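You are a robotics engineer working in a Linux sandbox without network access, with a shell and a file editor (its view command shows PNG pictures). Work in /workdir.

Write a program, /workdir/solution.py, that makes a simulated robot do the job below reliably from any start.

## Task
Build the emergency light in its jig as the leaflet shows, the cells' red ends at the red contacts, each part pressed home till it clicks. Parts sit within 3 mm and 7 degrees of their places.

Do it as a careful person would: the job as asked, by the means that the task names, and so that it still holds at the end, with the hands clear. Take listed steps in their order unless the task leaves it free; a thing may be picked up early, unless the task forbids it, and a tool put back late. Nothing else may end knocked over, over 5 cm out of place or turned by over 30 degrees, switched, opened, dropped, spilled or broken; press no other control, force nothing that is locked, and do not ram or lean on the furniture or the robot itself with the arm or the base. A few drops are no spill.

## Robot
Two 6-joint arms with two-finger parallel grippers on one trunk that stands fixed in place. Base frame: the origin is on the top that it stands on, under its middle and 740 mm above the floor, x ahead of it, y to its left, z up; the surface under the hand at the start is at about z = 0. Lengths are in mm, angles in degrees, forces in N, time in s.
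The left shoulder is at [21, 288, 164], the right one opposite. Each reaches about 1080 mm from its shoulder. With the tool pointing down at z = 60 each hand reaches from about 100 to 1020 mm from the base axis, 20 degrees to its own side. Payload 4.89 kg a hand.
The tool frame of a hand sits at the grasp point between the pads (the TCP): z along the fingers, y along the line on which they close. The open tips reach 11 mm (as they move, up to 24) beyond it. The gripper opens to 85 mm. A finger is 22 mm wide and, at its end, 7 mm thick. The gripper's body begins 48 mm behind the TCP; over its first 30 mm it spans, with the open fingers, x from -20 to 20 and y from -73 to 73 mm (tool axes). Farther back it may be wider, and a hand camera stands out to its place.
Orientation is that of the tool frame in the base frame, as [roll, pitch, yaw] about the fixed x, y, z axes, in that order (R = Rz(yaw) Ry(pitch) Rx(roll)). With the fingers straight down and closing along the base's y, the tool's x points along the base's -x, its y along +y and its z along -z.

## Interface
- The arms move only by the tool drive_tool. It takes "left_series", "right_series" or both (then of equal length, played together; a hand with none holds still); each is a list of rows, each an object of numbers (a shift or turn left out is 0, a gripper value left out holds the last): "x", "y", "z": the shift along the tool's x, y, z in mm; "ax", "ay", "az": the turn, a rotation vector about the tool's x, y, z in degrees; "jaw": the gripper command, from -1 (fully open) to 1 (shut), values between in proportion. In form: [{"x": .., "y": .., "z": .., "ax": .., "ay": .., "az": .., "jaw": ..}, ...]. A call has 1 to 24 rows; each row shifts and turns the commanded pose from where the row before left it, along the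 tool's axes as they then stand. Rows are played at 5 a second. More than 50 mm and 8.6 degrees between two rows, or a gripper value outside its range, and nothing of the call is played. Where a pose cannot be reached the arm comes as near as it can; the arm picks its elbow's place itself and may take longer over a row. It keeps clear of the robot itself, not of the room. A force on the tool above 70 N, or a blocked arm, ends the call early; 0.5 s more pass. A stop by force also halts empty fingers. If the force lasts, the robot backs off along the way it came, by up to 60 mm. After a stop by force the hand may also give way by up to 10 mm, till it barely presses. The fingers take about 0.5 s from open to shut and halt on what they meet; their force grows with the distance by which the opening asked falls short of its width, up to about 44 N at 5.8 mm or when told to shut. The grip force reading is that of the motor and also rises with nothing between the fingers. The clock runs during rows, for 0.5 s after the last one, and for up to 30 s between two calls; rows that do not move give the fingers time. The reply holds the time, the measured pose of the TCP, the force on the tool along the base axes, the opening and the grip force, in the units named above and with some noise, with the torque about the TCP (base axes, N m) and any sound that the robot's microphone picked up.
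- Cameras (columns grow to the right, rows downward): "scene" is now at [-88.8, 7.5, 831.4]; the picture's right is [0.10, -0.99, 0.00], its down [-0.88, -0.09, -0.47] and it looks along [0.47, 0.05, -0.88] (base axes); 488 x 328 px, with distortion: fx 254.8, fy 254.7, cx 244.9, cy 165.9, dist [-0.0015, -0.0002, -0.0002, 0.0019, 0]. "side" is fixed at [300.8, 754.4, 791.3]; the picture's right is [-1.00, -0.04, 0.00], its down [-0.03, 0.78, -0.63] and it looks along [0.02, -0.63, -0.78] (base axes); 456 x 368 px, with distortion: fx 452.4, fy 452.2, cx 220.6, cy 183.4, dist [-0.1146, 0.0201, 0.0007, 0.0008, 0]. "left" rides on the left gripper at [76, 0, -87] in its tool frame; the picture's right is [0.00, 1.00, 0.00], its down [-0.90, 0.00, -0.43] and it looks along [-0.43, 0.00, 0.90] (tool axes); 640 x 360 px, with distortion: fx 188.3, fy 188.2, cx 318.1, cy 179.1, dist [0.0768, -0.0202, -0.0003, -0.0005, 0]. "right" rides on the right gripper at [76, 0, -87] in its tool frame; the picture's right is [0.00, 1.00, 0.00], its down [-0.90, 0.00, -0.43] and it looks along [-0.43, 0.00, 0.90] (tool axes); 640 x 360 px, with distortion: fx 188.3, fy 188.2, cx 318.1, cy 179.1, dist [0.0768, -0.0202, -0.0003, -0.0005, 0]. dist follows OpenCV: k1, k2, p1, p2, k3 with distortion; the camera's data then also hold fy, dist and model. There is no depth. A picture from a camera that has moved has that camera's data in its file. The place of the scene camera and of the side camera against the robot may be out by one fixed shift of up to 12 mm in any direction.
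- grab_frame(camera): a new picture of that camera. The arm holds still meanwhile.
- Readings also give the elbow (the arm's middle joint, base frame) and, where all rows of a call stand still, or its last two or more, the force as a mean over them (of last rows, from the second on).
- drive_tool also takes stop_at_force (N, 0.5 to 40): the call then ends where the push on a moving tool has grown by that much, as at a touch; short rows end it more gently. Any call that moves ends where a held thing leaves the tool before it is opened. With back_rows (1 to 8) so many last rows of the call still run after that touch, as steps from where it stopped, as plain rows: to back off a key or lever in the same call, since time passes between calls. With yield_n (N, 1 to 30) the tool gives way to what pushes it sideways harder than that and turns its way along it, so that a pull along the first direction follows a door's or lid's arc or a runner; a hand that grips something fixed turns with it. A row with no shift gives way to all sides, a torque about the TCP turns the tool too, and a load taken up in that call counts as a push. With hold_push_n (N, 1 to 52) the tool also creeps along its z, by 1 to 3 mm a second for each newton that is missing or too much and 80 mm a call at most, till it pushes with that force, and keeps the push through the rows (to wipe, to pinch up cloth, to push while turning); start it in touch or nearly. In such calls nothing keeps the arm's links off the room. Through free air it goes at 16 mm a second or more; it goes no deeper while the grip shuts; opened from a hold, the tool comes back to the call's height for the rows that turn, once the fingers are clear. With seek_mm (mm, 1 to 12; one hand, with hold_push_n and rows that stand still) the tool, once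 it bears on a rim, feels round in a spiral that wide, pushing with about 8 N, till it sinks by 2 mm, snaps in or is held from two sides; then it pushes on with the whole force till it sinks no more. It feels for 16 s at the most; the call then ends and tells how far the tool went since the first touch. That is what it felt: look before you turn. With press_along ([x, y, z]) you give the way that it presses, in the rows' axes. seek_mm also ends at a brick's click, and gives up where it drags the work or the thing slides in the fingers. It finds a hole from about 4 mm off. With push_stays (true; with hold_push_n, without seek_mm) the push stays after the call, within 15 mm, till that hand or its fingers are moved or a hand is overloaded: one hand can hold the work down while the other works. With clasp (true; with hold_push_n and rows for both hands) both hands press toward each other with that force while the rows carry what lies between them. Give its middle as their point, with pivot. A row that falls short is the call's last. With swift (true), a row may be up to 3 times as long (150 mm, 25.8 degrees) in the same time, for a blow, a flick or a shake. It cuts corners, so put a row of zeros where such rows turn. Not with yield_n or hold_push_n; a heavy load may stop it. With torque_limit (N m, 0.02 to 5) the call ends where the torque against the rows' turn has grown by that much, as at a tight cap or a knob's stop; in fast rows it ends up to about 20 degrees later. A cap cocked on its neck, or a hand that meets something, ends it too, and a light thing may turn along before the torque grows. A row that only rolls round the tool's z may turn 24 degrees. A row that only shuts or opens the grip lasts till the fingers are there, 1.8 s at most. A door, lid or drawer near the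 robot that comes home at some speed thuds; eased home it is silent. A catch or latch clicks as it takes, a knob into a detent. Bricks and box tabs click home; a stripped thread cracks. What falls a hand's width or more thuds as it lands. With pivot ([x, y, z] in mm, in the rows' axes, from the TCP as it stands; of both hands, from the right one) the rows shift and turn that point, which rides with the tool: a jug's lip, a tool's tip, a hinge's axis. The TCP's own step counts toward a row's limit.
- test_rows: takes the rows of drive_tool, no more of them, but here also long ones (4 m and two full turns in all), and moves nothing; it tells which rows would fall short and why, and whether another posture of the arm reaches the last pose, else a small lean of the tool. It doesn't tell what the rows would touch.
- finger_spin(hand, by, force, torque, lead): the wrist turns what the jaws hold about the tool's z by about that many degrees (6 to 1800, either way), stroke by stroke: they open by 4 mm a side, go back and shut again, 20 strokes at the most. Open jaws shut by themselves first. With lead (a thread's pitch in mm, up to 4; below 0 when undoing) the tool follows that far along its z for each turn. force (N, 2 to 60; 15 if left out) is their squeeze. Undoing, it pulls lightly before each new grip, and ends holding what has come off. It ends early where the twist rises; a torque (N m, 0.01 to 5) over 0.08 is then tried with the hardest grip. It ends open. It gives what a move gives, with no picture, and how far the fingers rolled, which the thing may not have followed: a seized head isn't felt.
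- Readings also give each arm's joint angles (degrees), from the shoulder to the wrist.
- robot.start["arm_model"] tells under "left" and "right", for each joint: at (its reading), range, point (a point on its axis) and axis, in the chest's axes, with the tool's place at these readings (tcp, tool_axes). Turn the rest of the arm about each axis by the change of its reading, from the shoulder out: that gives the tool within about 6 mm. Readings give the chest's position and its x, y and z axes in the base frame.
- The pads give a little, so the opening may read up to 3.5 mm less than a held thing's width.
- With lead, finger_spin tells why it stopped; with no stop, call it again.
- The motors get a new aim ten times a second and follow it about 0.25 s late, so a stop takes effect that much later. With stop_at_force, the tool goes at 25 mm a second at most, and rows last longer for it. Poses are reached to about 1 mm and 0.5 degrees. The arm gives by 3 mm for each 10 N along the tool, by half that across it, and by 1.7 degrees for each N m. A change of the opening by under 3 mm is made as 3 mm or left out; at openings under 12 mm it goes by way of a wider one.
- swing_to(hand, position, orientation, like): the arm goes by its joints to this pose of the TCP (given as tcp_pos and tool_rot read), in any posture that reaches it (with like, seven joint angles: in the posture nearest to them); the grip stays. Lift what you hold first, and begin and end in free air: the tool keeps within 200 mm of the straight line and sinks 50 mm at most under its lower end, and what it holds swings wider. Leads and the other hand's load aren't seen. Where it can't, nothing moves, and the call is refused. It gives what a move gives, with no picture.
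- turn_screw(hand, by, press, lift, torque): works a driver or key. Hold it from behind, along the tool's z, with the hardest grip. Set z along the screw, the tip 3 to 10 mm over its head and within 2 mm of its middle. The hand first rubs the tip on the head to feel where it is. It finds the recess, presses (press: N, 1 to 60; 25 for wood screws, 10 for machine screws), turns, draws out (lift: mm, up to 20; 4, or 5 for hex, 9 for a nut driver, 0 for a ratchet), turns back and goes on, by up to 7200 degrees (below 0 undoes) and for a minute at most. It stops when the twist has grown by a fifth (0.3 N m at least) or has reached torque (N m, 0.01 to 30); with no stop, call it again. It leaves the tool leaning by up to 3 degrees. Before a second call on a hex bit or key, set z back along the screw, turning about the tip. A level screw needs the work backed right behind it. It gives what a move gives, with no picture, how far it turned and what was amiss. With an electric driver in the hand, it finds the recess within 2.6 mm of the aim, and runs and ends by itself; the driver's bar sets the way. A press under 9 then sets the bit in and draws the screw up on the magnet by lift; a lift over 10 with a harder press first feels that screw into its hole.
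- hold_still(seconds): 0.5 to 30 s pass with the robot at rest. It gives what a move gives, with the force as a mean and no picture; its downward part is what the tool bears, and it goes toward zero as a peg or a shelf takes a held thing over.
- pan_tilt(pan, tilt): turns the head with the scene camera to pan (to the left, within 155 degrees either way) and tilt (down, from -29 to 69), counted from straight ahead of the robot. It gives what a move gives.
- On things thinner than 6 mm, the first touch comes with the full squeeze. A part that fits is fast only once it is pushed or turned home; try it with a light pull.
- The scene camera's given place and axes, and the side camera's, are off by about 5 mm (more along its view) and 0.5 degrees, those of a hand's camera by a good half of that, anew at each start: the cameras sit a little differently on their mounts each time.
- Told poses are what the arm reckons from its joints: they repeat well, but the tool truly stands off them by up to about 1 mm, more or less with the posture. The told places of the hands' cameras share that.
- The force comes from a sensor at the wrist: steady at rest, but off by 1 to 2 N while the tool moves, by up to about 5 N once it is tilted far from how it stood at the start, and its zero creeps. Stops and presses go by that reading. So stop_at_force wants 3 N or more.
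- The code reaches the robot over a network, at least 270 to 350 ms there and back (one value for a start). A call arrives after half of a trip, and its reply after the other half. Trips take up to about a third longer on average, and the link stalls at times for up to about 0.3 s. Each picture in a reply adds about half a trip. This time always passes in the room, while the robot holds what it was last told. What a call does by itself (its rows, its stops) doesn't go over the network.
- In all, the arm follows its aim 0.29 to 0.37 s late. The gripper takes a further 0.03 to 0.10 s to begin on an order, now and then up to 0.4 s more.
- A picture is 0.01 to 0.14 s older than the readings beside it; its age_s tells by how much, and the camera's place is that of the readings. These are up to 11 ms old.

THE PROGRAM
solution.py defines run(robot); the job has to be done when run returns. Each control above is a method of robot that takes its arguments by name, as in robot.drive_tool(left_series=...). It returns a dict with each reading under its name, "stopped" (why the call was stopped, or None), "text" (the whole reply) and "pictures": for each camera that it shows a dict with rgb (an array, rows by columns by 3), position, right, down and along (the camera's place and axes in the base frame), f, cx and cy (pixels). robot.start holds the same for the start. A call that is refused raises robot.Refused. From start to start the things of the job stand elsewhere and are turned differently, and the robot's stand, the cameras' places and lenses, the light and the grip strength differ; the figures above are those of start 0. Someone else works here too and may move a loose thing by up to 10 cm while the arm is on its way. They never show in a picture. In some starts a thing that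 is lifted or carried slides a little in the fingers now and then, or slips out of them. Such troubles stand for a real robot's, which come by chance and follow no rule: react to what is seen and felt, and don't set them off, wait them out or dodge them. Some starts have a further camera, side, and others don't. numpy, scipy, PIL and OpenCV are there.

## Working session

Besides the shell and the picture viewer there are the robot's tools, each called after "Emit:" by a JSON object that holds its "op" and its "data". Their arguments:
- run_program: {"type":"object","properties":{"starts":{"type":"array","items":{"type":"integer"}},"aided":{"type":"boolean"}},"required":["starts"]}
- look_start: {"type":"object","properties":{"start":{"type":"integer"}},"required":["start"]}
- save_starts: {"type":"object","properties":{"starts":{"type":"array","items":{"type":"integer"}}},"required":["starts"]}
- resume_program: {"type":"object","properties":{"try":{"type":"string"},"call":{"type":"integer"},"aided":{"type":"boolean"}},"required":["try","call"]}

Start 0 reads:
clock: 0.0
left_tcp_pos: [543.7, 139.1, 305.4]
left_tool_rot: [-180.0, 0.0, 180.0]
left_force: [0.0, 0.0, 0.0]
left_torque: [0.0, 0.0, 0.0]
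left_gripper_width: 85.1
left_grasp_force: 0.0
left_joint angles: [16.3, 7.1, 0.0, 88.5, 95.6, 90.0, 16.3]
left_elbow: [109.0, 398.0, 585.9]
right_tcp_pos: [643.6, -368.3, 260.7]
right_tool_rot: [-179.8, 0.1, -180.0]
right_force: [0.0, 0.0, 0.0]
right_torque: [0.0, 0.0, 0.0]
right_gripper_width: 85.1
right_grasp_force: 0.1
right_joint angles: [-8.1, 11.7, 0.0, 89.7, 101.5, 90.2, -8.1]
right_elbow: [145.8, -425.2, 579.8]
chest position: [0.1, -0.0, 163.9]
chest axes: [[1.0, -0.0002, 0.0], [0.0002, 1.0, 0.0], [0.0, 0.0, 1.0]]
head pan, tilt: [6.0, 62.1]
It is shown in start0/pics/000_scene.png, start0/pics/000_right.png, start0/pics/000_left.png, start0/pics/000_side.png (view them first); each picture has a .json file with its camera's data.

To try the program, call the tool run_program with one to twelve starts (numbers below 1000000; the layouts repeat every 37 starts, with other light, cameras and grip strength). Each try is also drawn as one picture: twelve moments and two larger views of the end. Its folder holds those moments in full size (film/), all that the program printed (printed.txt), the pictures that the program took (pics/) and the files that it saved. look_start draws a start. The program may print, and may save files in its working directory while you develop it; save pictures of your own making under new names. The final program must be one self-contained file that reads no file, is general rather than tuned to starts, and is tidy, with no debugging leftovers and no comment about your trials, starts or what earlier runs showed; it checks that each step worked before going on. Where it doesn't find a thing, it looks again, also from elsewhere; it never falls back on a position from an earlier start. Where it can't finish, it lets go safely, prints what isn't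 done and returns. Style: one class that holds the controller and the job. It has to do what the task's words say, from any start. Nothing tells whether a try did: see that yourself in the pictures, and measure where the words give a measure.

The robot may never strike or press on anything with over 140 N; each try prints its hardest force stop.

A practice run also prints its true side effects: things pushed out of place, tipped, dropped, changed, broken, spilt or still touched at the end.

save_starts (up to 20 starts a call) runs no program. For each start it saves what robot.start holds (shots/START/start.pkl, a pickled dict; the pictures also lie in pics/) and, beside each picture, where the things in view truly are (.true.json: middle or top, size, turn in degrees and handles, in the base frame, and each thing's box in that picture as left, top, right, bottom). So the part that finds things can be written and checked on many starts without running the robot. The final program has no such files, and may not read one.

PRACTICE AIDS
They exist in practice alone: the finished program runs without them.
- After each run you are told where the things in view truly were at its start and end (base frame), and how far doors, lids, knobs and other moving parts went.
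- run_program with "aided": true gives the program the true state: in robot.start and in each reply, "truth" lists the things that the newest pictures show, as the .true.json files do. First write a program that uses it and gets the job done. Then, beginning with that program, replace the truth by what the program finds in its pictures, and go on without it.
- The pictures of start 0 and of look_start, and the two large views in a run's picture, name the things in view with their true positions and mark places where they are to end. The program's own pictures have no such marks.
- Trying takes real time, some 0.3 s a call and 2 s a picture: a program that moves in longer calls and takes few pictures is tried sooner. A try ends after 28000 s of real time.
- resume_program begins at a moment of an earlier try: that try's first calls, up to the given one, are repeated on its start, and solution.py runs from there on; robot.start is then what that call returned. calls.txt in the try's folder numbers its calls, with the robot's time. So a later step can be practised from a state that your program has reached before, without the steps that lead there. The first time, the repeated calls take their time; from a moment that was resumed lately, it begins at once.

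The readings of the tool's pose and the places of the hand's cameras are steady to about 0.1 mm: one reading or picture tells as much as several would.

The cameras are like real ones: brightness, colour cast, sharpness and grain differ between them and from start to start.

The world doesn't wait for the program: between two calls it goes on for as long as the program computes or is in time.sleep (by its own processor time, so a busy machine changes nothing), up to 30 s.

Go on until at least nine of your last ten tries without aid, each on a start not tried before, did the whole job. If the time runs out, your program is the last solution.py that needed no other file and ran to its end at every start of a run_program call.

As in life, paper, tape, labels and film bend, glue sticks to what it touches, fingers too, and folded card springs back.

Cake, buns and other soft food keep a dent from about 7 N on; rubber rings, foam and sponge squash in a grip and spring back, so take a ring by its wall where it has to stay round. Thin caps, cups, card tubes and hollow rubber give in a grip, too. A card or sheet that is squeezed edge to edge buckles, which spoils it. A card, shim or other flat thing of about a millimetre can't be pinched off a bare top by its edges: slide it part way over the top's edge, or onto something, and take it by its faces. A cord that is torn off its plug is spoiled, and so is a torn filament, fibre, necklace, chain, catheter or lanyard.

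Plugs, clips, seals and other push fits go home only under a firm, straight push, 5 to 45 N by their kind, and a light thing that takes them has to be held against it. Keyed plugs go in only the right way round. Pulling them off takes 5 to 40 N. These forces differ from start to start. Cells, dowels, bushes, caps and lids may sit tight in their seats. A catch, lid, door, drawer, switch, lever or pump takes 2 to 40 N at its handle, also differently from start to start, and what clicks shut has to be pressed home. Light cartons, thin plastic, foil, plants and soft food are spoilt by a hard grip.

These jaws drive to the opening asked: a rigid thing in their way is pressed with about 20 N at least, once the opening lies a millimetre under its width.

```bash
cd /workdir; ls -laR . | head -50; cat start0/pics/*.json; nproc; free -g; python3 -c "import cv2, scipy, numpy; print(cv2.__version__, scipy.__version__, numpy.__version__)"
```

```text
.:
total 16
drwxr-xr-x  4 agent agent 4096 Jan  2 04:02 .
drwxr-xr-x 22 root  root  4096 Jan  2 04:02 ..
drwxr-xr-x  2 agent agent 4096 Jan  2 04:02 pics
drwxr-xr-x  3 agent agent 4096 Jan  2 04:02 start0

./pics:
total 8
drwxr-xr-x 2 agent agent 4096 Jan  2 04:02 .
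drwxr-xr-x 4 agent agent 4096 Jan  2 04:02 ..

./start0:
total 12
drwxr-xr-x 3 agent agent 4096 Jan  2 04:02 .
drwxr-xr-x 4 agent agent 4096 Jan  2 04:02 ..
drwxr-xr-x 2 agent agent 4096 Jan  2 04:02 pics

./start0/pics:
total 1072
drwxr-xr-x 2 agent agent   4096 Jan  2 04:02 .
drwxr-xr-x 3 agent agent   4096 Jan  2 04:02 ..
-rw-r--r-- 1 agent agent    273 Jan  1  1970 000_left.json
-rw-r--r-- 1 agent agent 355459 Jan  1  1970 000_left.png
-rw-r--r-- 1 agent agent    275 Jan  1  1970 000_right.json
-rw-r--r-- 1 agent agent 245318 Jan  1  1970 000_right.png
-rw-r--r-- 1 agent agent    272 Jan  1  1970 000_scene.json
-rw-r--r-- 1 agent agent 225102 Jan  1  1970 000_scene.png
-rw-r--r-- 1 agent agent    273 Jan  1  1970 000_side.json
-rw-r--r-- 1 agent agent 242569 Jan  1  1970 000_side.png
{"position": [467.6, 139.0, 392.9], "right": [-0.0004, 1.0, -0.0014], "down": [0.9028, 0.001, 0.4301], "along": [0.4301, -0.0011, -0.9028], "f": 188.3, "cx": 318.1, "cy": 179.1, "fy": 188.2, "dist": [0.0768, -0.0202, -0.0003, -0.0005, 0], "model": "radial", "age_s": 0.089}{"position": [568.7, -368.3, 348.1], "right": [-0.0005, 1.0, -0.0044], "down": [0.9023, 0.0023, 0.4312], "along": [0.4312, -0.0038, -0.9023], "f": 188.3, "cx": 318.1, "cy": 179.1, "fy": 188.2, "dist": [0.0768, -0.0202, -0.0003, -0.0005, 0], "model": "radial", "age_s": 0.082}{"position": [-88.8, 7.5, 831.4], "right": [0.1045, -0.9945, 0.0], "down": [-0.8786, -0.0923, -0.4686], "along": [0.4661, 0.049, -0.8834], "f": 254.8, "cx": 244.9, "cy": 165.9, "fy": 254.7, "dist": [-0.0015, -0.0002, -0.0002, 0.0019, 0], "model": "radial", "age_s": 0.075}{"position": [300.8, 754.4, 791.3], "right": [-0.9993, -0.0368, 0.0], "down": [-0.0286, 0.7771, -0.6288], "along": [0.0231, -0.6284, -0.7776], "f": 452.4, "cx": 220.6, "cy": 183.4, "fy":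 452.2, "dist": [-0.1146, 0.0201, 0.0007, 0.0008, 0], "model": "radial", "age_s": 0.09}2
               total        used        free      shared  buff/cache   available
Mem:               3           0           3           0           0           3
Swap:              0           0           0
4.12.0 1.16.1 2.3.5
```

View /workdir/start0/pics/000_scene.png

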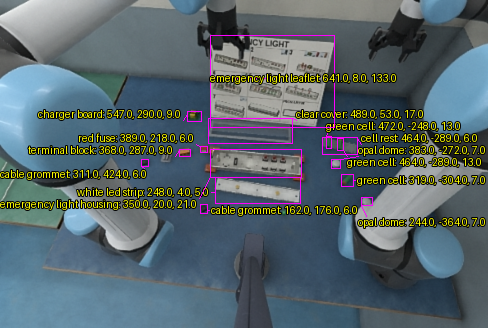

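View /workdir/start0/pics/000_right.png

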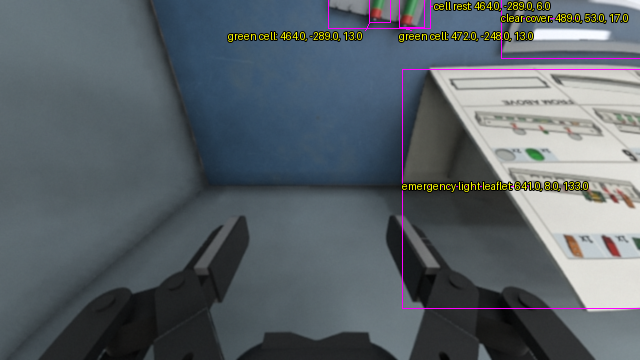

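View /workdir/start0/pics/000_left.png

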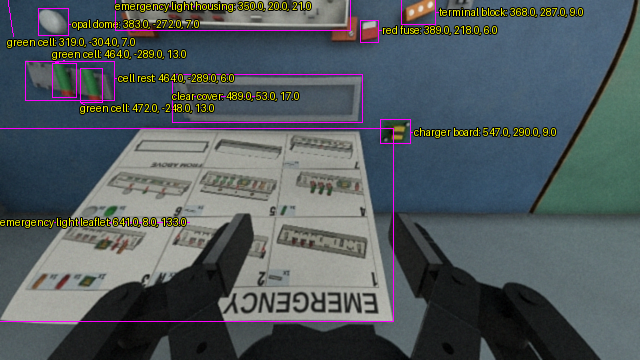

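View /workdir/start0/pics/000_side.png

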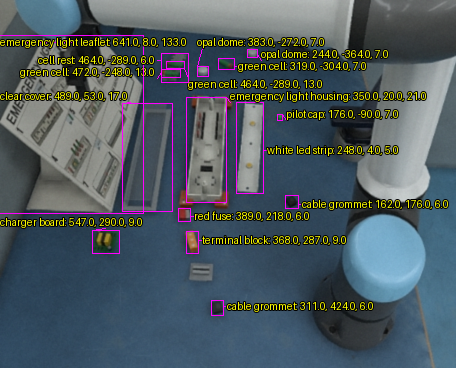

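Emit:
{"op": "save_starts", "data": {"starts": [0,1,2,3,4,5,6,7,8,9,10,11,12,13,14,15,16,17,18,19]}}

```text
shots/0: start.pkl, pics/000_scene.true.json, pics/000_right.true.json, pics/000_left.true.json, pics/000_side.true.json
shots/1: start.pkl, pics/000_scene.true.json, pics/000_right.true.json, pics/000_left.true.json, pics/000_side.true.json
shots/2: start.pkl, pics/000_scene.true.json, pics/000_right.true.json, pics/000_left.true.json, pics/000_side.true.json
shots/3: start.pkl, pics/000_scene.true.json, pics/000_right.true.json, pics/000_left.true.json, pics/000_side.true.json
shots/4: start.pkl, pics/000_scene.true.json, pics/000_right.true.json, pics/000_left.true.json, pics/000_side.true.json
shots/5: start.pkl, pics/000_scene.true.json, pics/000_right.true.json, pics/000_left.true.json, pics/000_side.true.json
shots/6: start.pkl, pics/000_scene.true.json, pics/000_right.true.json, pics/000_left.true.json, pics/000_side.true.json
shots/7: start.pkl, pics/000_scene.true.json, pics/000_right.true.json, pics/000_left.true.json, pics/000_side.true.json
shots/8: start.pkl, pics/000_scene.true.json, pics/000_right.true.json, pics/000_left.true.json, pics/000_side.true.json
shots/9: start.pkl, pics/000_scene.true.json, pics/000_right.true.json, pics/000_left.true.json, pics/000_side.true.json
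shots/10: start.pkl, pics/000_scene.true.json, pics/000_right.true.json, pics/000_left.true.json, pics/000_side.true.json
shots/11: start.pkl, pics/000_scene.true.json, pics/000_right.true.json, pics/000_left.true.json, pics/000_side.true.json
shots/12: start.pkl, pics/000_scene.true.json, pics/000_right.true.json, pics/000_left.true.json, pics/000_side.true.json
shots/13: start.pkl, pics/000_scene.true.json, pics/000_right.true.json, pics/000_left.true.json, pics/000_side.true.json
shots/14: start.pkl, pics/000_scene.true.json, pics/000_right.true.json, pics/000_left.true.json, pics/000_side.true.json
shots/15: start.pkl, pics/000_scene.true.json, pics/000_right.true.json, pics/000_left.true.json, pics/000_side.true.json
shots/16: start.pkl, pics/000_scene.true.json, pics/000_right.true.json, pics/000_left.true.json, pics/000_side.true.json
shots/17: start.pkl, pics/000_scene.true.json, pics/000_right.true.json, pics/000_left.true.json, pics/000_side.true.json
shots/18: start.pkl, pics/000_scene.true.json, pics/000_right.true.json, pics/000_left.true.json, pics/000_side.true.json
shots/19: start.pkl, pics/000_scene.true.json, pics/000_right.true.json, pics/000_left.true.json, pics/000_side.true.json
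```

Emit:
{"op": "look_start", "data": {"start": 1}}

```text
clock: 0.0
left_tcp_pos: [558.8, 44.3, 316.4]
left_tool_rot: [180.0, 0.0, -180.0]
left_force: [0.0, 0.0, 0.0]
left_torque: [0.0, 0.0, 0.0]
left_gripper_width: 85.2
left_grasp_force: 0.1
left_joint angles: [24.6, 16.1, 0.0, 75.9, 92.0, 90.0, 24.6]
left_elbow: [165.1, 363.9, 571.9]
right_tcp_pos: [455.2, -474.6, 310.3]
right_tool_rot: [-179.9, 0.0, 180.0]
right_force: [0.0, 0.0, 0.0]
right_torque: [0.0, 0.0, 0.0]
right_gripper_width: 85.2
right_grasp_force: 0.0
right_joint angles: [-27.4, -15.8, 0.0, 108.8, 93.0, 90.1, -27.4]
right_elbow: [-40.0, -359.9, 572.9]
chest position: [0.1, 0.1, 164.0]
chest axes: [[1.0, -0.0002, 0.0], [0.0002, 1.0, 0.0], [0.0, 0.0, 1.0]]
head pan, tilt: [-8.7, 65.0]
pictures: runs/002_start1/pics/000_scene.png, runs/002_start1/pics/000_right.png, runs/002_start1/pics/000_left.png, runs/002_start1/pics/000_side.png
```

```bash
cd /workdir; ls shots/0 shots/0/pics; python3 - <<'E'
import json,pickle
d=pickle.load(open('shots/0/start.pkl','rb'))
for k,v in d.items():
    if k=='pictures':
        for c,p in v.items(): print(c,{a:(b if a!='rgb' else b.shape) for a,b in p.items()})
    else: print(k,repr(v))
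for c in ['scene','side','left','right']:
    t=json.load(open(f'shots/0/pics/000_{c}.true.json'))
    print(c)
    if isinstance(t,list):
        for x in t: print('  ',x)
    else: print(t)
E
```

```text
shots/0:
pics
start.pkl

shots/0/pics:
000_left.json
000_left.png
000_left.true.json
000_right.json
000_right.png
000_right.true.json
000_scene.json
000_scene.png
000_scene.true.json
000_side.json
000_side.png
000_side.true.json
stopped None
text 'clock: 0.0\nleft_tcp_pos: [543.7, 139.1, 305.4]\nleft_tool_rot: [-180.0, 0.0, 180.0]\nleft_force: [0.0, 0.0, 0.0]\nleft_torque: [0.0, 0.0, 0.0]\nleft_gripper_width: 85.1\nleft_grasp_force: 0.0\nleft_joint angles: [16.3, 7.1, 0.0, 88.5, 95.6, 90.0, 16.3]\nleft_elbow: [109.0, 398.0, 585.9]\nright_tcp_pos: [643.6, -368.3, 260.7]\nright_tool_rot: [-179.8, 0.1, -180.0]\nright_force: [0.0, 0.0, 0.0]\nright_torque: [0.0, 0.0, 0.0]\nright_gripper_width: 85.1\nright_grasp_force: 0.1\nright_joint angles: [-8.1, 11.7, 0.0, 89.7, 101.5, 90.2, -8.1]\nright_elbow: [145.8, -425.2, 579.8]\nchest position: [0.1, -0.0, 163.9]\nchest axes: [[1.0, -0.0002, 0.0], [0.0002, 1.0, 0.0], [0.0, 0.0, 1.0]]\nhead pan, tilt: [6.0, 62.1]'
clock 0.0
left_tcp_pos [543.7, 139.1, 305.4]
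left_tool_rot [-180.0, 0.0, 180.0]
left_force [0.0, 0.0, 0.0]
left_torque [0.0, 0.0, 0.0]
left_gripper_width 85.1
left_grasp_force 0.0
left_joint angles [16.3, 7.1, 0.0, 88.5, 95.6, 90.0, 16.3]
left_elbow [109.0, 398.0, 585.9]
right_tcp_pos [643.6, -368.3, 260.7]
right_tool_rot [-179.8, 0.1, -180.0]
right_force [0.0, 0.0, 0.0]
right_torque [0.0, 0.0, 0.0]
right_gripper_width 85.1
right_grasp_force 0.1
right_joint angles [-8.1, 11.7, 0.0, 89.7, 101.5, 90.2, -8.1]
right_elbow [145.8, -425.2, 579.8]
chest position [0.1, -0.0, 163.9]
chest axes [[1.0, -0.0002, 0.0], [0.0002, 1.0, 0.0], [0.0, 0.0, 1.0]]
head pan, tilt [6.0, 62.1]
scene {'position': array([-88.8,   7.5, 831.4]), 'right': array([ 0.1045, -0.9945,  0.    ]), 'down': array([-0.8786, -0.0923, -0.4686]), 'along': array([ 0.4661,  0.049 , -0.8834]), 'f': 254.8, 'cx': 244.9, 'cy': 165.9, 'fy': 254.7, 'dist': array([-0.0015, -0.0002, -0.0002,  0.0019,  0.    ]), 'model': 'radial', 'age_s': 0.075, 'rgb': (328, 488, 3)}
right {'position': array([ 568.7, -368.3,  348.1]), 'right': array([-5.0e-04,  1.0e+00, -4.4e-03]), 'down': array([0.9023, 0.0023, 0.4312]), 'along': array([ 0.4312, -0.0038, -0.9023]), 'f': 188.3, 'cx': 318.1, 'cy': 179.1, 'fy': 188.2, 'dist': array([ 0.0768, -0.0202, -0.0003, -0.0005,  0.    ]), 'model': 'radial', 'age_s': 0.082, 'rgb': (360, 640, 3)}
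left {'position': array([467.6, 139. , 392.9]), 'right': array([-4.0e-04,  1.0e+00, -1.4e-03]), 'down': array([0.9028, 0.001 , 0.4301]), 'along': array([ 0.4301, -0.0011, -0.9028]), 'f': 188.3, 'cx': 318.1, 'cy': 179.1, 'fy': 188.2, 'dist': array([ 0.0768, -0.0202, -0.0003, -0.0005,  0.    ]), 'model': 'radial', 'age_s': 0.089, 'rgb': (360, 640, 3)}
side {'position': array([300.8, 754.4, 791.3]), 'right': array([-0.9993, -0.0368,  0.    ]), 'down': array([-0.0286,  0.7771, -0.6288]), 'along': array([ 0.0231, -0.6284, -0.7776]), 'f': 452.4, 'cx': 220.6, 'cy': 183.4, 'fy': 452.2, 'dist': array([-0.1146,  0.0201,  0.0007,  0.0008,  0.    ]), 'model': 'radial', 'age_s': 0.09, 'rgb': (368, 456, 3)}
arm_model {'left': {'at': [16.27, 7.14, 0.0, 88.46, 95.6, 89.98, 16.29], 'range': [[-170.0, 170.0], [-95.0, 112.0], [0.0, 0.0], [2.0, 164.0], [-66.0, 273.0], [-170.0, 170.0], [-175.0, 175.0]], 'point': [[60.0, 420.0, 0.0], [21.3, 287.5, 0.0], [21.3, 287.5, 0.0], [108.7, 398.5, 421.7], [483.2, 289.2, 383.5], [447.7, 167.3, 383.5], [543.7, 139.2, 283.5]], 'axis': [[0.0, 0.0, -1.0], [0.2802, 0.9599, 0.0], [0.0, 0.0, 0.0], [0.2802, 0.9599, 0.0], [-0.2802, -0.9599, 0.0], [0.9599, -0.2802, 0.0001], [0.0, 0.0003, 1.0]], 'slides': [False, False, False, False, False, False, False], 'tcp': [543.7, 139.2, 141.5], 'tool_axes': [[-1.0, -0.0004, 0.0], [-0.0004, 1.0, -0.0003], [0.0, -0.0003, -1.0]]}, 'right': {'at': [-8.06, 11.68, 0.0, 89.74, 101.52, 90.19, -8.09], 'range': [[-170.0, 170.0], [-95.0, 112.0], [0.0, 0.0], [2.0, 164.0], [-66.0, 273.0], [-170.0, 170.0], [-175.0, 175.0]], 'point': [[60.0, -420.0, 0.0], [79.3, -283.4, 0.0], [79.3, -283.4, 0.0], [146.1, -425.1, 416.2], [526.6, -479.0, 338.6], [544.4, -353.3, 338.6], [643.5, -367.6, 238.8]], 'axis': [[0.0, 0.0, 1.0], [0.1402, 0.9901, 0.0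], [0.0, 0.0, 0.0], [0.1402, 0.9901, 0.0], [-0.1402, -0.9901, 0.0], [-0.9901, 0.1402, -0.0017], [0.0012, -0.0035, -1.0]], 'slides': [False, False, False, False, False, False, False], 'tcp': [643.7, -368.1, 96.8], 'tool_axes': [[-1.0, -0.0005, -0.0012], [-0.0005, 1.0, -0.0035], [0.0012, -0.0035, -1.0]]}}
scene
{'time_s': 0.0, 'things': [{'name': 'white led strip', 'centre': [248.0, 4.0, 5.0], 'size': [290.0, 46.0, 9.0], 'yaw': -93.0, 'tilt': 0, 'foot_top_z': [0.0, 9.0], 'box': [215, 177, 300, 203]}, {'name': 'green cell', 'centre': [472.0, -248.0, 13.0], 'size': [14.0, 50.0, 14.0], 'yaw': -100.0, 'tilt': 8, 'foot_top_z': [5.0, 21.0], 'box': [326, 136, 331, 148]}, {'name': 'green cell', 'centre': [464.0, -289.0, 13.0], 'size': [14.0, 50.0, 14.0], 'yaw': -100.0, 'tilt': 7, 'foot_top_z': [5.0, 21.0], 'box': [337, 138, 343, 150]}, {'name': 'green cell', 'centre': [319.0, -304.0, 7.0], 'size': [14.0, 50.0, 14.0], 'yaw': 51.0, 'tilt': 0, 'foot_top_z': [0.0, 14.0], 'box': [341, 174, 353, 186]}, {'name': 'charger board', 'centre': [547.0, 290.0, 9.0], 'size': [50.0, 44.0, 19.0], 'yaw': -92.0, 'tilt': 0, 'foot_top_z': [0.0, 19.0], 'box': [187, 111, 201, 121]}, {'name': 'red fuse', 'centre': [389.0, 218.0, 6.0], 'size': [12.0, 26.0, 22.0], 'yaw': -172.0, 'tilt': 90, 'foot_top_z': [0.0, 12.0], 'box': [200, 146, 207, 152]}, {'name': 'terminal block', 'centre': [368.0, 287.0, 9.0], 'size': [16.0, 40.0, 18.0], 'yaw': -162.0, 'tilt': 0, 'foot_top_z': [0.0, 18.0], 'box': [179, 149, 190, 156]}, {'name': 'cable grommet', 'centre': [311.0, 424.0, 6.0], 'size': [12.0, 20.0, 19.0], 'yaw': -163.0, 'tilt': 90, 'foot_top_z': [0.0, 12.0], 'box': [141, 159, 148, 166]}, {'name': 'cable grommet', 'centre': [162.0, 176.0, 6.0], 'size': [12.0, 20.0, 19.0], 'yaw': -149.0, 'tilt': 90, 'foot_top_z': [0.0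, 12.0], 'box': [200, 204, 207, 213]}, {'name': 'opal dome', 'centre': [383.0, -272.0, 7.0], 'size': [30.0, 30.0, 14.0], 'yaw': -133.0, 'tilt': 0, 'foot_top_z': [0.0, 14.0], 'box': [331, 159, 340, 168]}, {'name': 'opal dome', 'centre': [244.0, -364.0, 7.0], 'size': [30.0, 30.0, 14.0], 'yaw': -70.0, 'tilt': 0, 'foot_top_z': [0.0, 14.0], 'box': [361, 197, 372, 205]}, {'name': 'pilot cap', 'centre': [176.0, -90.0, 7.0], 'size': [13.0, 13.0, 13.0], 'yaw': 53.0, 'tilt': 0, 'foot_top_z': [0.0, 13.0]}, {'name': 'clear cover', 'centre': [489.0, 53.0, 17.0], 'size': [320.0, 74.0, 34.0], 'yaw': -90.0, 'tilt': 0, 'foot_top_z': [0.0, 35.0], 'box': [208, 118, 292, 143]}, {'name': 'emergency light leaflet', 'centre': [641.0, 8.0, 133.0], 'size': [420.0, 193.0, 265.0], 'yaw': -90.0, 'tilt': 0, 'foot_top_z': [0.0, 265.0], 'box': [210, 35, 334, 127]}, {'name': 'cell rest', 'centre': [464.0, -289.0, 6.0], 'size': [124.0, 40.0, 12.0], 'yaw': -100.0, 'tilt': 0, 'foot_top_z': [0.0, 12.0], 'box': [322, 137, 357, 154]}, {'name': 'emergency light housing', 'centre': [350.0, 20.0, 21.0], 'size': [320.0, 74.0, 41.0], 'yaw': -90.0, 'tilt': 0, 'foot_top_z': [0.0, 41.0], 'box': [210, 149, 301, 177]}]}
side
{'time_s': 0.0, 'things': [{'name': 'white led strip', 'centre': [248.0, 4.0, 5.0], 'size': [290.0, 46.0, 9.0], 'yaw': -93.0, 'tilt': 0, 'foot_top_z': [0.0, 9.0], 'box': [236, 102, 263, 193]}, {'name': 'green cell', 'centre': [472.0, -248.0, 13.0], 'size': [14.0, 50.0, 14.0], 'yaw': -100.0, 'tilt': 8, 'foot_top_z': [5.0, 21.0], 'box': [161, 69, 180, 77]}, {'name': 'green cell', 'centre': [464.0, -289.0, 13.0], 'size': [14.0, 50.0, 14.0], 'yaw': -100.0, 'tilt': 7, 'foot_top_z': [5.0, 21.0], 'box': [166, 61, 184, 68]}, {'name': 'green cell', 'centre': [319.0, -304.0, 7.0], 'size': [14.0, 50.0, 14.0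], 'yaw': 51.0, 'tilt': 0, 'foot_top_z': [0.0, 14.0], 'box': [218, 58, 234, 69]}, {'name': 'charger board', 'centre': [547.0, 290.0, 9.0], 'size': [50.0, 44.0, 19.0], 'yaw': -92.0, 'tilt': 0, 'foot_top_z': [0.0, 19.0], 'box': [92, 230, 119, 253]}, {'name': 'red fuse', 'centre': [389.0, 218.0, 6.0], 'size': [12.0, 26.0, 22.0], 'yaw': -172.0, 'tilt': 90, 'foot_top_z': [0.0, 12.0], 'box': [178, 208, 190, 221]}, {'name': 'terminal block', 'centre': [368.0, 287.0, 9.0], 'size': [16.0, 40.0, 18.0], 'yaw': -162.0, 'tilt': 0, 'foot_top_z': [0.0, 18.0], 'box': [186, 231, 198, 253]}, {'name': 'cable grommet', 'centre': [311.0, 424.0, 6.0], 'size': [12.0, 20.0, 19.0], 'yaw': -163.0, 'tilt': 90, 'foot_top_z': [0.0, 12.0], 'box': [211, 300, 223, 315]}, {'name': 'cable grommet', 'centre': [162.0, 176.0, 6.0], 'size': [12.0, 20.0, 19.0], 'yaw': -149.0, 'tilt': 90, 'foot_top_z': [0.0, 12.0], 'box': [285, 195, 298, 208]}, {'name': 'opal dome', 'centre': [383.0, -272.0, 7.0], 'size': [30.0, 30.0, 14.0], 'yaw': -133.0, 'tilt': 0, 'foot_top_z': [0.0, 14.0], 'box': [197, 66, 208, 76]}, {'name': 'opal dome', 'centre': [244.0, -364.0, 7.0], 'size': [30.0, 30.0, 14.0], 'yaw': -70.0, 'tilt': 0, 'foot_top_z': [0.0, 14.0], 'box': [247, 49, 257, 57]}, {'name': 'pilot cap', 'centre': [176.0, -90.0, 7.0], 'size': [13.0, 13.0, 13.0], 'yaw': 53.0, 'tilt': 0, 'foot_top_z': [0.0, 13.0], 'box': [277, 114, 282, 120]}, {'name': 'clear cover', 'centre': [489.0, 53.0, 17.0], 'size': [320.0, 74.0, 34.0], 'yaw': -90.0, 'tilt': 0, 'foot_top_z': [0.0, 35.0], 'box': [122, 103, 172, 211]}, {'name': 'emergency light leaflet', 'centre': [641.0, 8.0, 133.0], 'size': [420.0, 193.0, 265.0], 'yaw': -90.0, 'tilt': 0, 'foot_top_z': [0.0, 265.0], 'box': [-1, 35, 143, 213]}, {'name': 'cell rest', 'centre': [464.0, -289.0, 6.0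], 'size': [124.0, 40.0, 12.0], 'yaw': -100.0, 'tilt': 0, 'foot_top_z': [0.0, 12.0], 'box': [161, 53, 188, 82]}, {'name': 'emergency light housing', 'centre': [350.0, 20.0, 21.0], 'size': [320.0, 74.0, 41.0], 'yaw': -90.0, 'tilt': 0, 'foot_top_z': [0.0, 41.0], 'box': [186, 97, 226, 202]}]}
left
{'time_s': 0.0, 'things': [{'name': 'white led strip', 'centre': [248.0, 4.0, 5.0], 'size': [290.0, 46.0, 9.0], 'yaw': -93.0, 'tilt': 0, 'foot_top_z': [0.0, 9.0]}, {'name': 'green cell', 'centre': [472.0, -248.0, 13.0], 'size': [14.0, 50.0, 14.0], 'yaw': -100.0, 'tilt': 8, 'foot_top_z': [5.0, 21.0], 'box': [80, 68, 102, 102]}, {'name': 'green cell', 'centre': [464.0, -289.0, 13.0], 'size': [14.0, 50.0, 14.0], 'yaw': -100.0, 'tilt': 7, 'foot_top_z': [5.0, 21.0], 'box': [52, 63, 76, 97]}, {'name': 'green cell', 'centre': [319.0, -304.0, 7.0], 'size': [14.0, 50.0, 14.0], 'yaw': 51.0, 'tilt': 0, 'foot_top_z': [0.0, 14.0], 'box': [7, -14, 20, -4]}, {'name': 'charger board', 'centre': [547.0, 290.0, 9.0], 'size': [50.0, 44.0, 19.0], 'yaw': -92.0, 'tilt': 0, 'foot_top_z': [0.0, 19.0], 'box': [380, 119, 410, 143]}, {'name': 'red fuse', 'centre': [389.0, 218.0, 6.0], 'size': [12.0, 26.0, 22.0], 'yaw': -172.0, 'tilt': 90, 'foot_top_z': [0.0, 12.0], 'box': [360, 20, 378, 42]}, {'name': 'terminal block', 'centre': [368.0, 287.0, 9.0], 'size': [16.0, 40.0, 18.0], 'yaw': -162.0, 'tilt': 0, 'foot_top_z': [0.0, 18.0], 'box': [401, -4, 435, 24]}, {'name': 'cable grommet', 'centre': [311.0, 424.0, 6.0], 'size': [12.0, 20.0, 19.0], 'yaw': -163.0, 'tilt': 90, 'foot_top_z': [0.0, 12.0]}, {'name': 'cable grommet', 'centre': [162.0, 176.0, 6.0], 'size': [12.0, 20.0, 19.0], 'yaw': -149.0, 'tilt': 90, 'foot_top_z': [0.0, 12.0]}, {'name': 'opal dome', 'centre': [383.0, -272.0, 7.0], 'size': [30.0, 30.0, 14.0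], 'yaw': -133.0, 'tilt': 0, 'foot_top_z': [0.0, 14.0], 'box': [38, 8, 68, 35]}, {'name': 'opal dome', 'centre': [244.0, -364.0, 7.0], 'size': [30.0, 30.0, 14.0], 'yaw': -70.0, 'tilt': 0, 'foot_top_z': [0.0, 14.0]}, {'name': 'pilot cap', 'centre': [176.0, -90.0, 7.0], 'size': [13.0, 13.0, 13.0], 'yaw': 53.0, 'tilt': 0, 'foot_top_z': [0.0, 13.0]}, {'name': 'clear cover', 'centre': [489.0, 53.0, 17.0], 'size': [320.0, 74.0, 34.0], 'yaw': -90.0, 'tilt': 0, 'foot_top_z': [0.0, 35.0], 'box': [172, 74, 362, 122]}, {'name': 'emergency light leaflet', 'centre': [641.0, 8.0, 133.0], 'size': [420.0, 193.0, 265.0], 'yaw': -90.0, 'tilt': 0, 'foot_top_z': [0.0, 265.0], 'box': [-5, 128, 393, 321]}, {'name': 'cell rest', 'centre': [464.0, -289.0, 6.0], 'size': [124.0, 40.0, 12.0], 'yaw': -100.0, 'tilt': 0, 'foot_top_z': [0.0, 12.0], 'box': [25, 61, 114, 100]}, {'name': 'emergency light housing', 'centre': [350.0, 20.0, 21.0], 'size': [320.0, 74.0, 41.0], 'yaw': -90.0, 'tilt': 0, 'foot_top_z': [0.0, 41.0], 'box': [115, -22, 350, 30]}]}
right
{'time_s': 0.0, 'things': [{'name': 'white led strip', 'centre': [248.0, 4.0, 5.0], 'size': [290.0, 46.0, 9.0], 'yaw': -93.0, 'tilt': 0, 'foot_top_z': [0.0, 9.0]}, {'name': 'green cell', 'centre': [472.0, -248.0, 13.0], 'size': [14.0, 50.0, 14.0], 'yaw': -100.0, 'tilt': 8, 'foot_top_z': [5.0, 21.0], 'box': [399, -20, 424, 27]}, {'name': 'green cell', 'centre': [464.0, -289.0, 13.0], 'size': [14.0, 50.0, 14.0], 'yaw': -100.0, 'tilt': 7, 'foot_top_z': [5.0, 21.0], 'box': [369, -19, 390, 22]}, {'name': 'green cell', 'centre': [319.0, -304.0, 7.0], 'size': [14.0, 50.0, 14.0], 'yaw': 51.0, 'tilt': 0, 'foot_top_z': [0.0, 14.0]}, {'name': 'charger board', 'centre': [547.0, 290.0, 9.0], 'size': [50.0, 44.0, 19.0], 'yaw': -92.0, 'tilt': 0, 'foot_top_z': [0.0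, 19.0]}, {'name': 'red fuse', 'centre': [389.0, 218.0, 6.0], 'size': [12.0, 26.0, 22.0], 'yaw': -172.0, 'tilt': 90, 'foot_top_z': [0.0, 12.0]}, {'name': 'terminal block', 'centre': [368.0, 287.0, 9.0], 'size': [16.0, 40.0, 18.0], 'yaw': -162.0, 'tilt': 0, 'foot_top_z': [0.0, 18.0]}, {'name': 'cable grommet', 'centre': [311.0, 424.0, 6.0], 'size': [12.0, 20.0, 19.0], 'yaw': -163.0, 'tilt': 90, 'foot_top_z': [0.0, 12.0]}, {'name': 'cable grommet', 'centre': [162.0, 176.0, 6.0], 'size': [12.0, 20.0, 19.0], 'yaw': -149.0, 'tilt': 90, 'foot_top_z': [0.0, 12.0]}, {'name': 'opal dome', 'centre': [383.0, -272.0, 7.0], 'size': [30.0, 30.0, 14.0], 'yaw': -133.0, 'tilt': 0, 'foot_top_z': [0.0, 14.0]}, {'name': 'opal dome', 'centre': [244.0, -364.0, 7.0], 'size': [30.0, 30.0, 14.0], 'yaw': -70.0, 'tilt': 0, 'foot_top_z': [0.0, 14.0]}, {'name': 'pilot cap', 'centre': [176.0, -90.0, 7.0], 'size': [13.0, 13.0, 13.0], 'yaw': 53.0, 'tilt': 0, 'foot_top_z': [0.0, 13.0]}, {'name': 'clear cover', 'centre': [489.0, 53.0, 17.0], 'size': [320.0, 74.0, 34.0], 'yaw': -90.0, 'tilt': 0, 'foot_top_z': [0.0, 35.0], 'box': [501, -20, 657, 58]}, {'name': 'emergency light leaflet', 'centre': [641.0, 8.0, 133.0], 'size': [420.0, 193.0, 265.0], 'yaw': -90.0, 'tilt': 0, 'foot_top_z': [0.0, 265.0], 'box': [402, 69, 659, 308]}, {'name': 'cell rest', 'centre': [464.0, -289.0, 6.0], 'size': [124.0, 40.0, 12.0], 'yaw': -100.0, 'tilt': 0, 'foot_top_z': [0.0, 12.0], 'box': [328, -20, 430, 28]}, {'name': 'emergency light housing', 'centre': [350.0, 20.0, 21.0], 'size': [320.0, 74.0, 41.0], 'yaw': -90.0, 'tilt': 0, 'foot_top_z': [0.0, 41.0]}]}
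```

View /workdir/runs/002_start1/pics/000_scene.png

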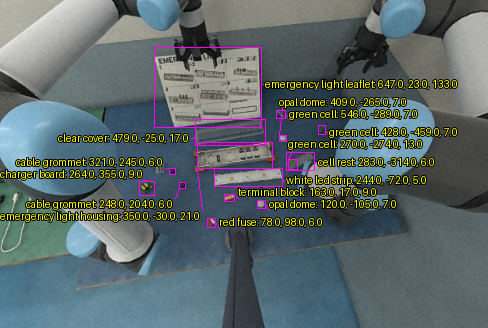

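Emit:
{"op": "save_starts", "data": {"starts": [20,21,22,23,24,25,26,27,28,29,30,31,32,33,34,35,36]}}

```text
shots/20: start.pkl, pics/000_scene.true.json, pics/000_right.true.json, pics/000_left.true.json, pics/000_side.true.json
shots/21: start.pkl, pics/000_scene.true.json, pics/000_right.true.json, pics/000_left.true.json, pics/000_side.true.json
shots/22: start.pkl, pics/000_scene.true.json, pics/000_right.true.json, pics/000_left.true.json, pics/000_side.true.json
shots/23: start.pkl, pics/000_scene.true.json, pics/000_right.true.json, pics/000_left.true.json, pics/000_side.true.json
shots/24: start.pkl, pics/000_scene.true.json, pics/000_right.true.json, pics/000_left.true.json, pics/000_side.true.json
shots/25: start.pkl, pics/000_scene.true.json, pics/000_right.true.json, pics/000_left.true.json, pics/000_side.true.json
shots/26: start.pkl, pics/000_scene.true.json, pics/000_right.true.json, pics/000_left.true.json, pics/000_side.true.json
shots/27: start.pkl, pics/000_scene.true.json, pics/000_right.true.json, pics/000_left.true.json, pics/000_side.true.json
shots/28: start.pkl, pics/000_scene.true.json, pics/000_right.true.json, pics/000_left.true.json, pics/000_side.true.json
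shots/29: start.pkl, pics/000_scene.true.json, pics/000_right.true.json, pics/000_left.true.json, pics/000_side.true.json
shots/30: start.pkl, pics/000_scene.true.json, pics/000_right.true.json, pics/000_left.true.json, pics/000_side.true.json
shots/31: start.pkl, pics/000_scene.true.json, pics/000_right.true.json, pics/000_left.true.json, pics/000_side.true.json
shots/32: start.pkl, pics/000_scene.true.json, pics/000_right.true.json, pics/000_left.true.json, pics/000_side.true.json
shots/33: start.pkl, pics/000_scene.true.json, pics/000_right.true.json, pics/000_left.true.json, pics/000_side.true.json
shots/34: start.pkl, pics/000_scene.true.json, pics/000_right.true.json, pics/000_left.true.json, pics/000_side.true.json
shots/35: start.pkl, pics/000_scene.true.json, pics/000_right.true.json, pics/000_left.true.json, pics/000_side.true.json
shots/36: start.pkl, pics/000_scene.true.json, pics/000_right.true.json, pics/000_left.true.json, pics/000_side.true.json
```

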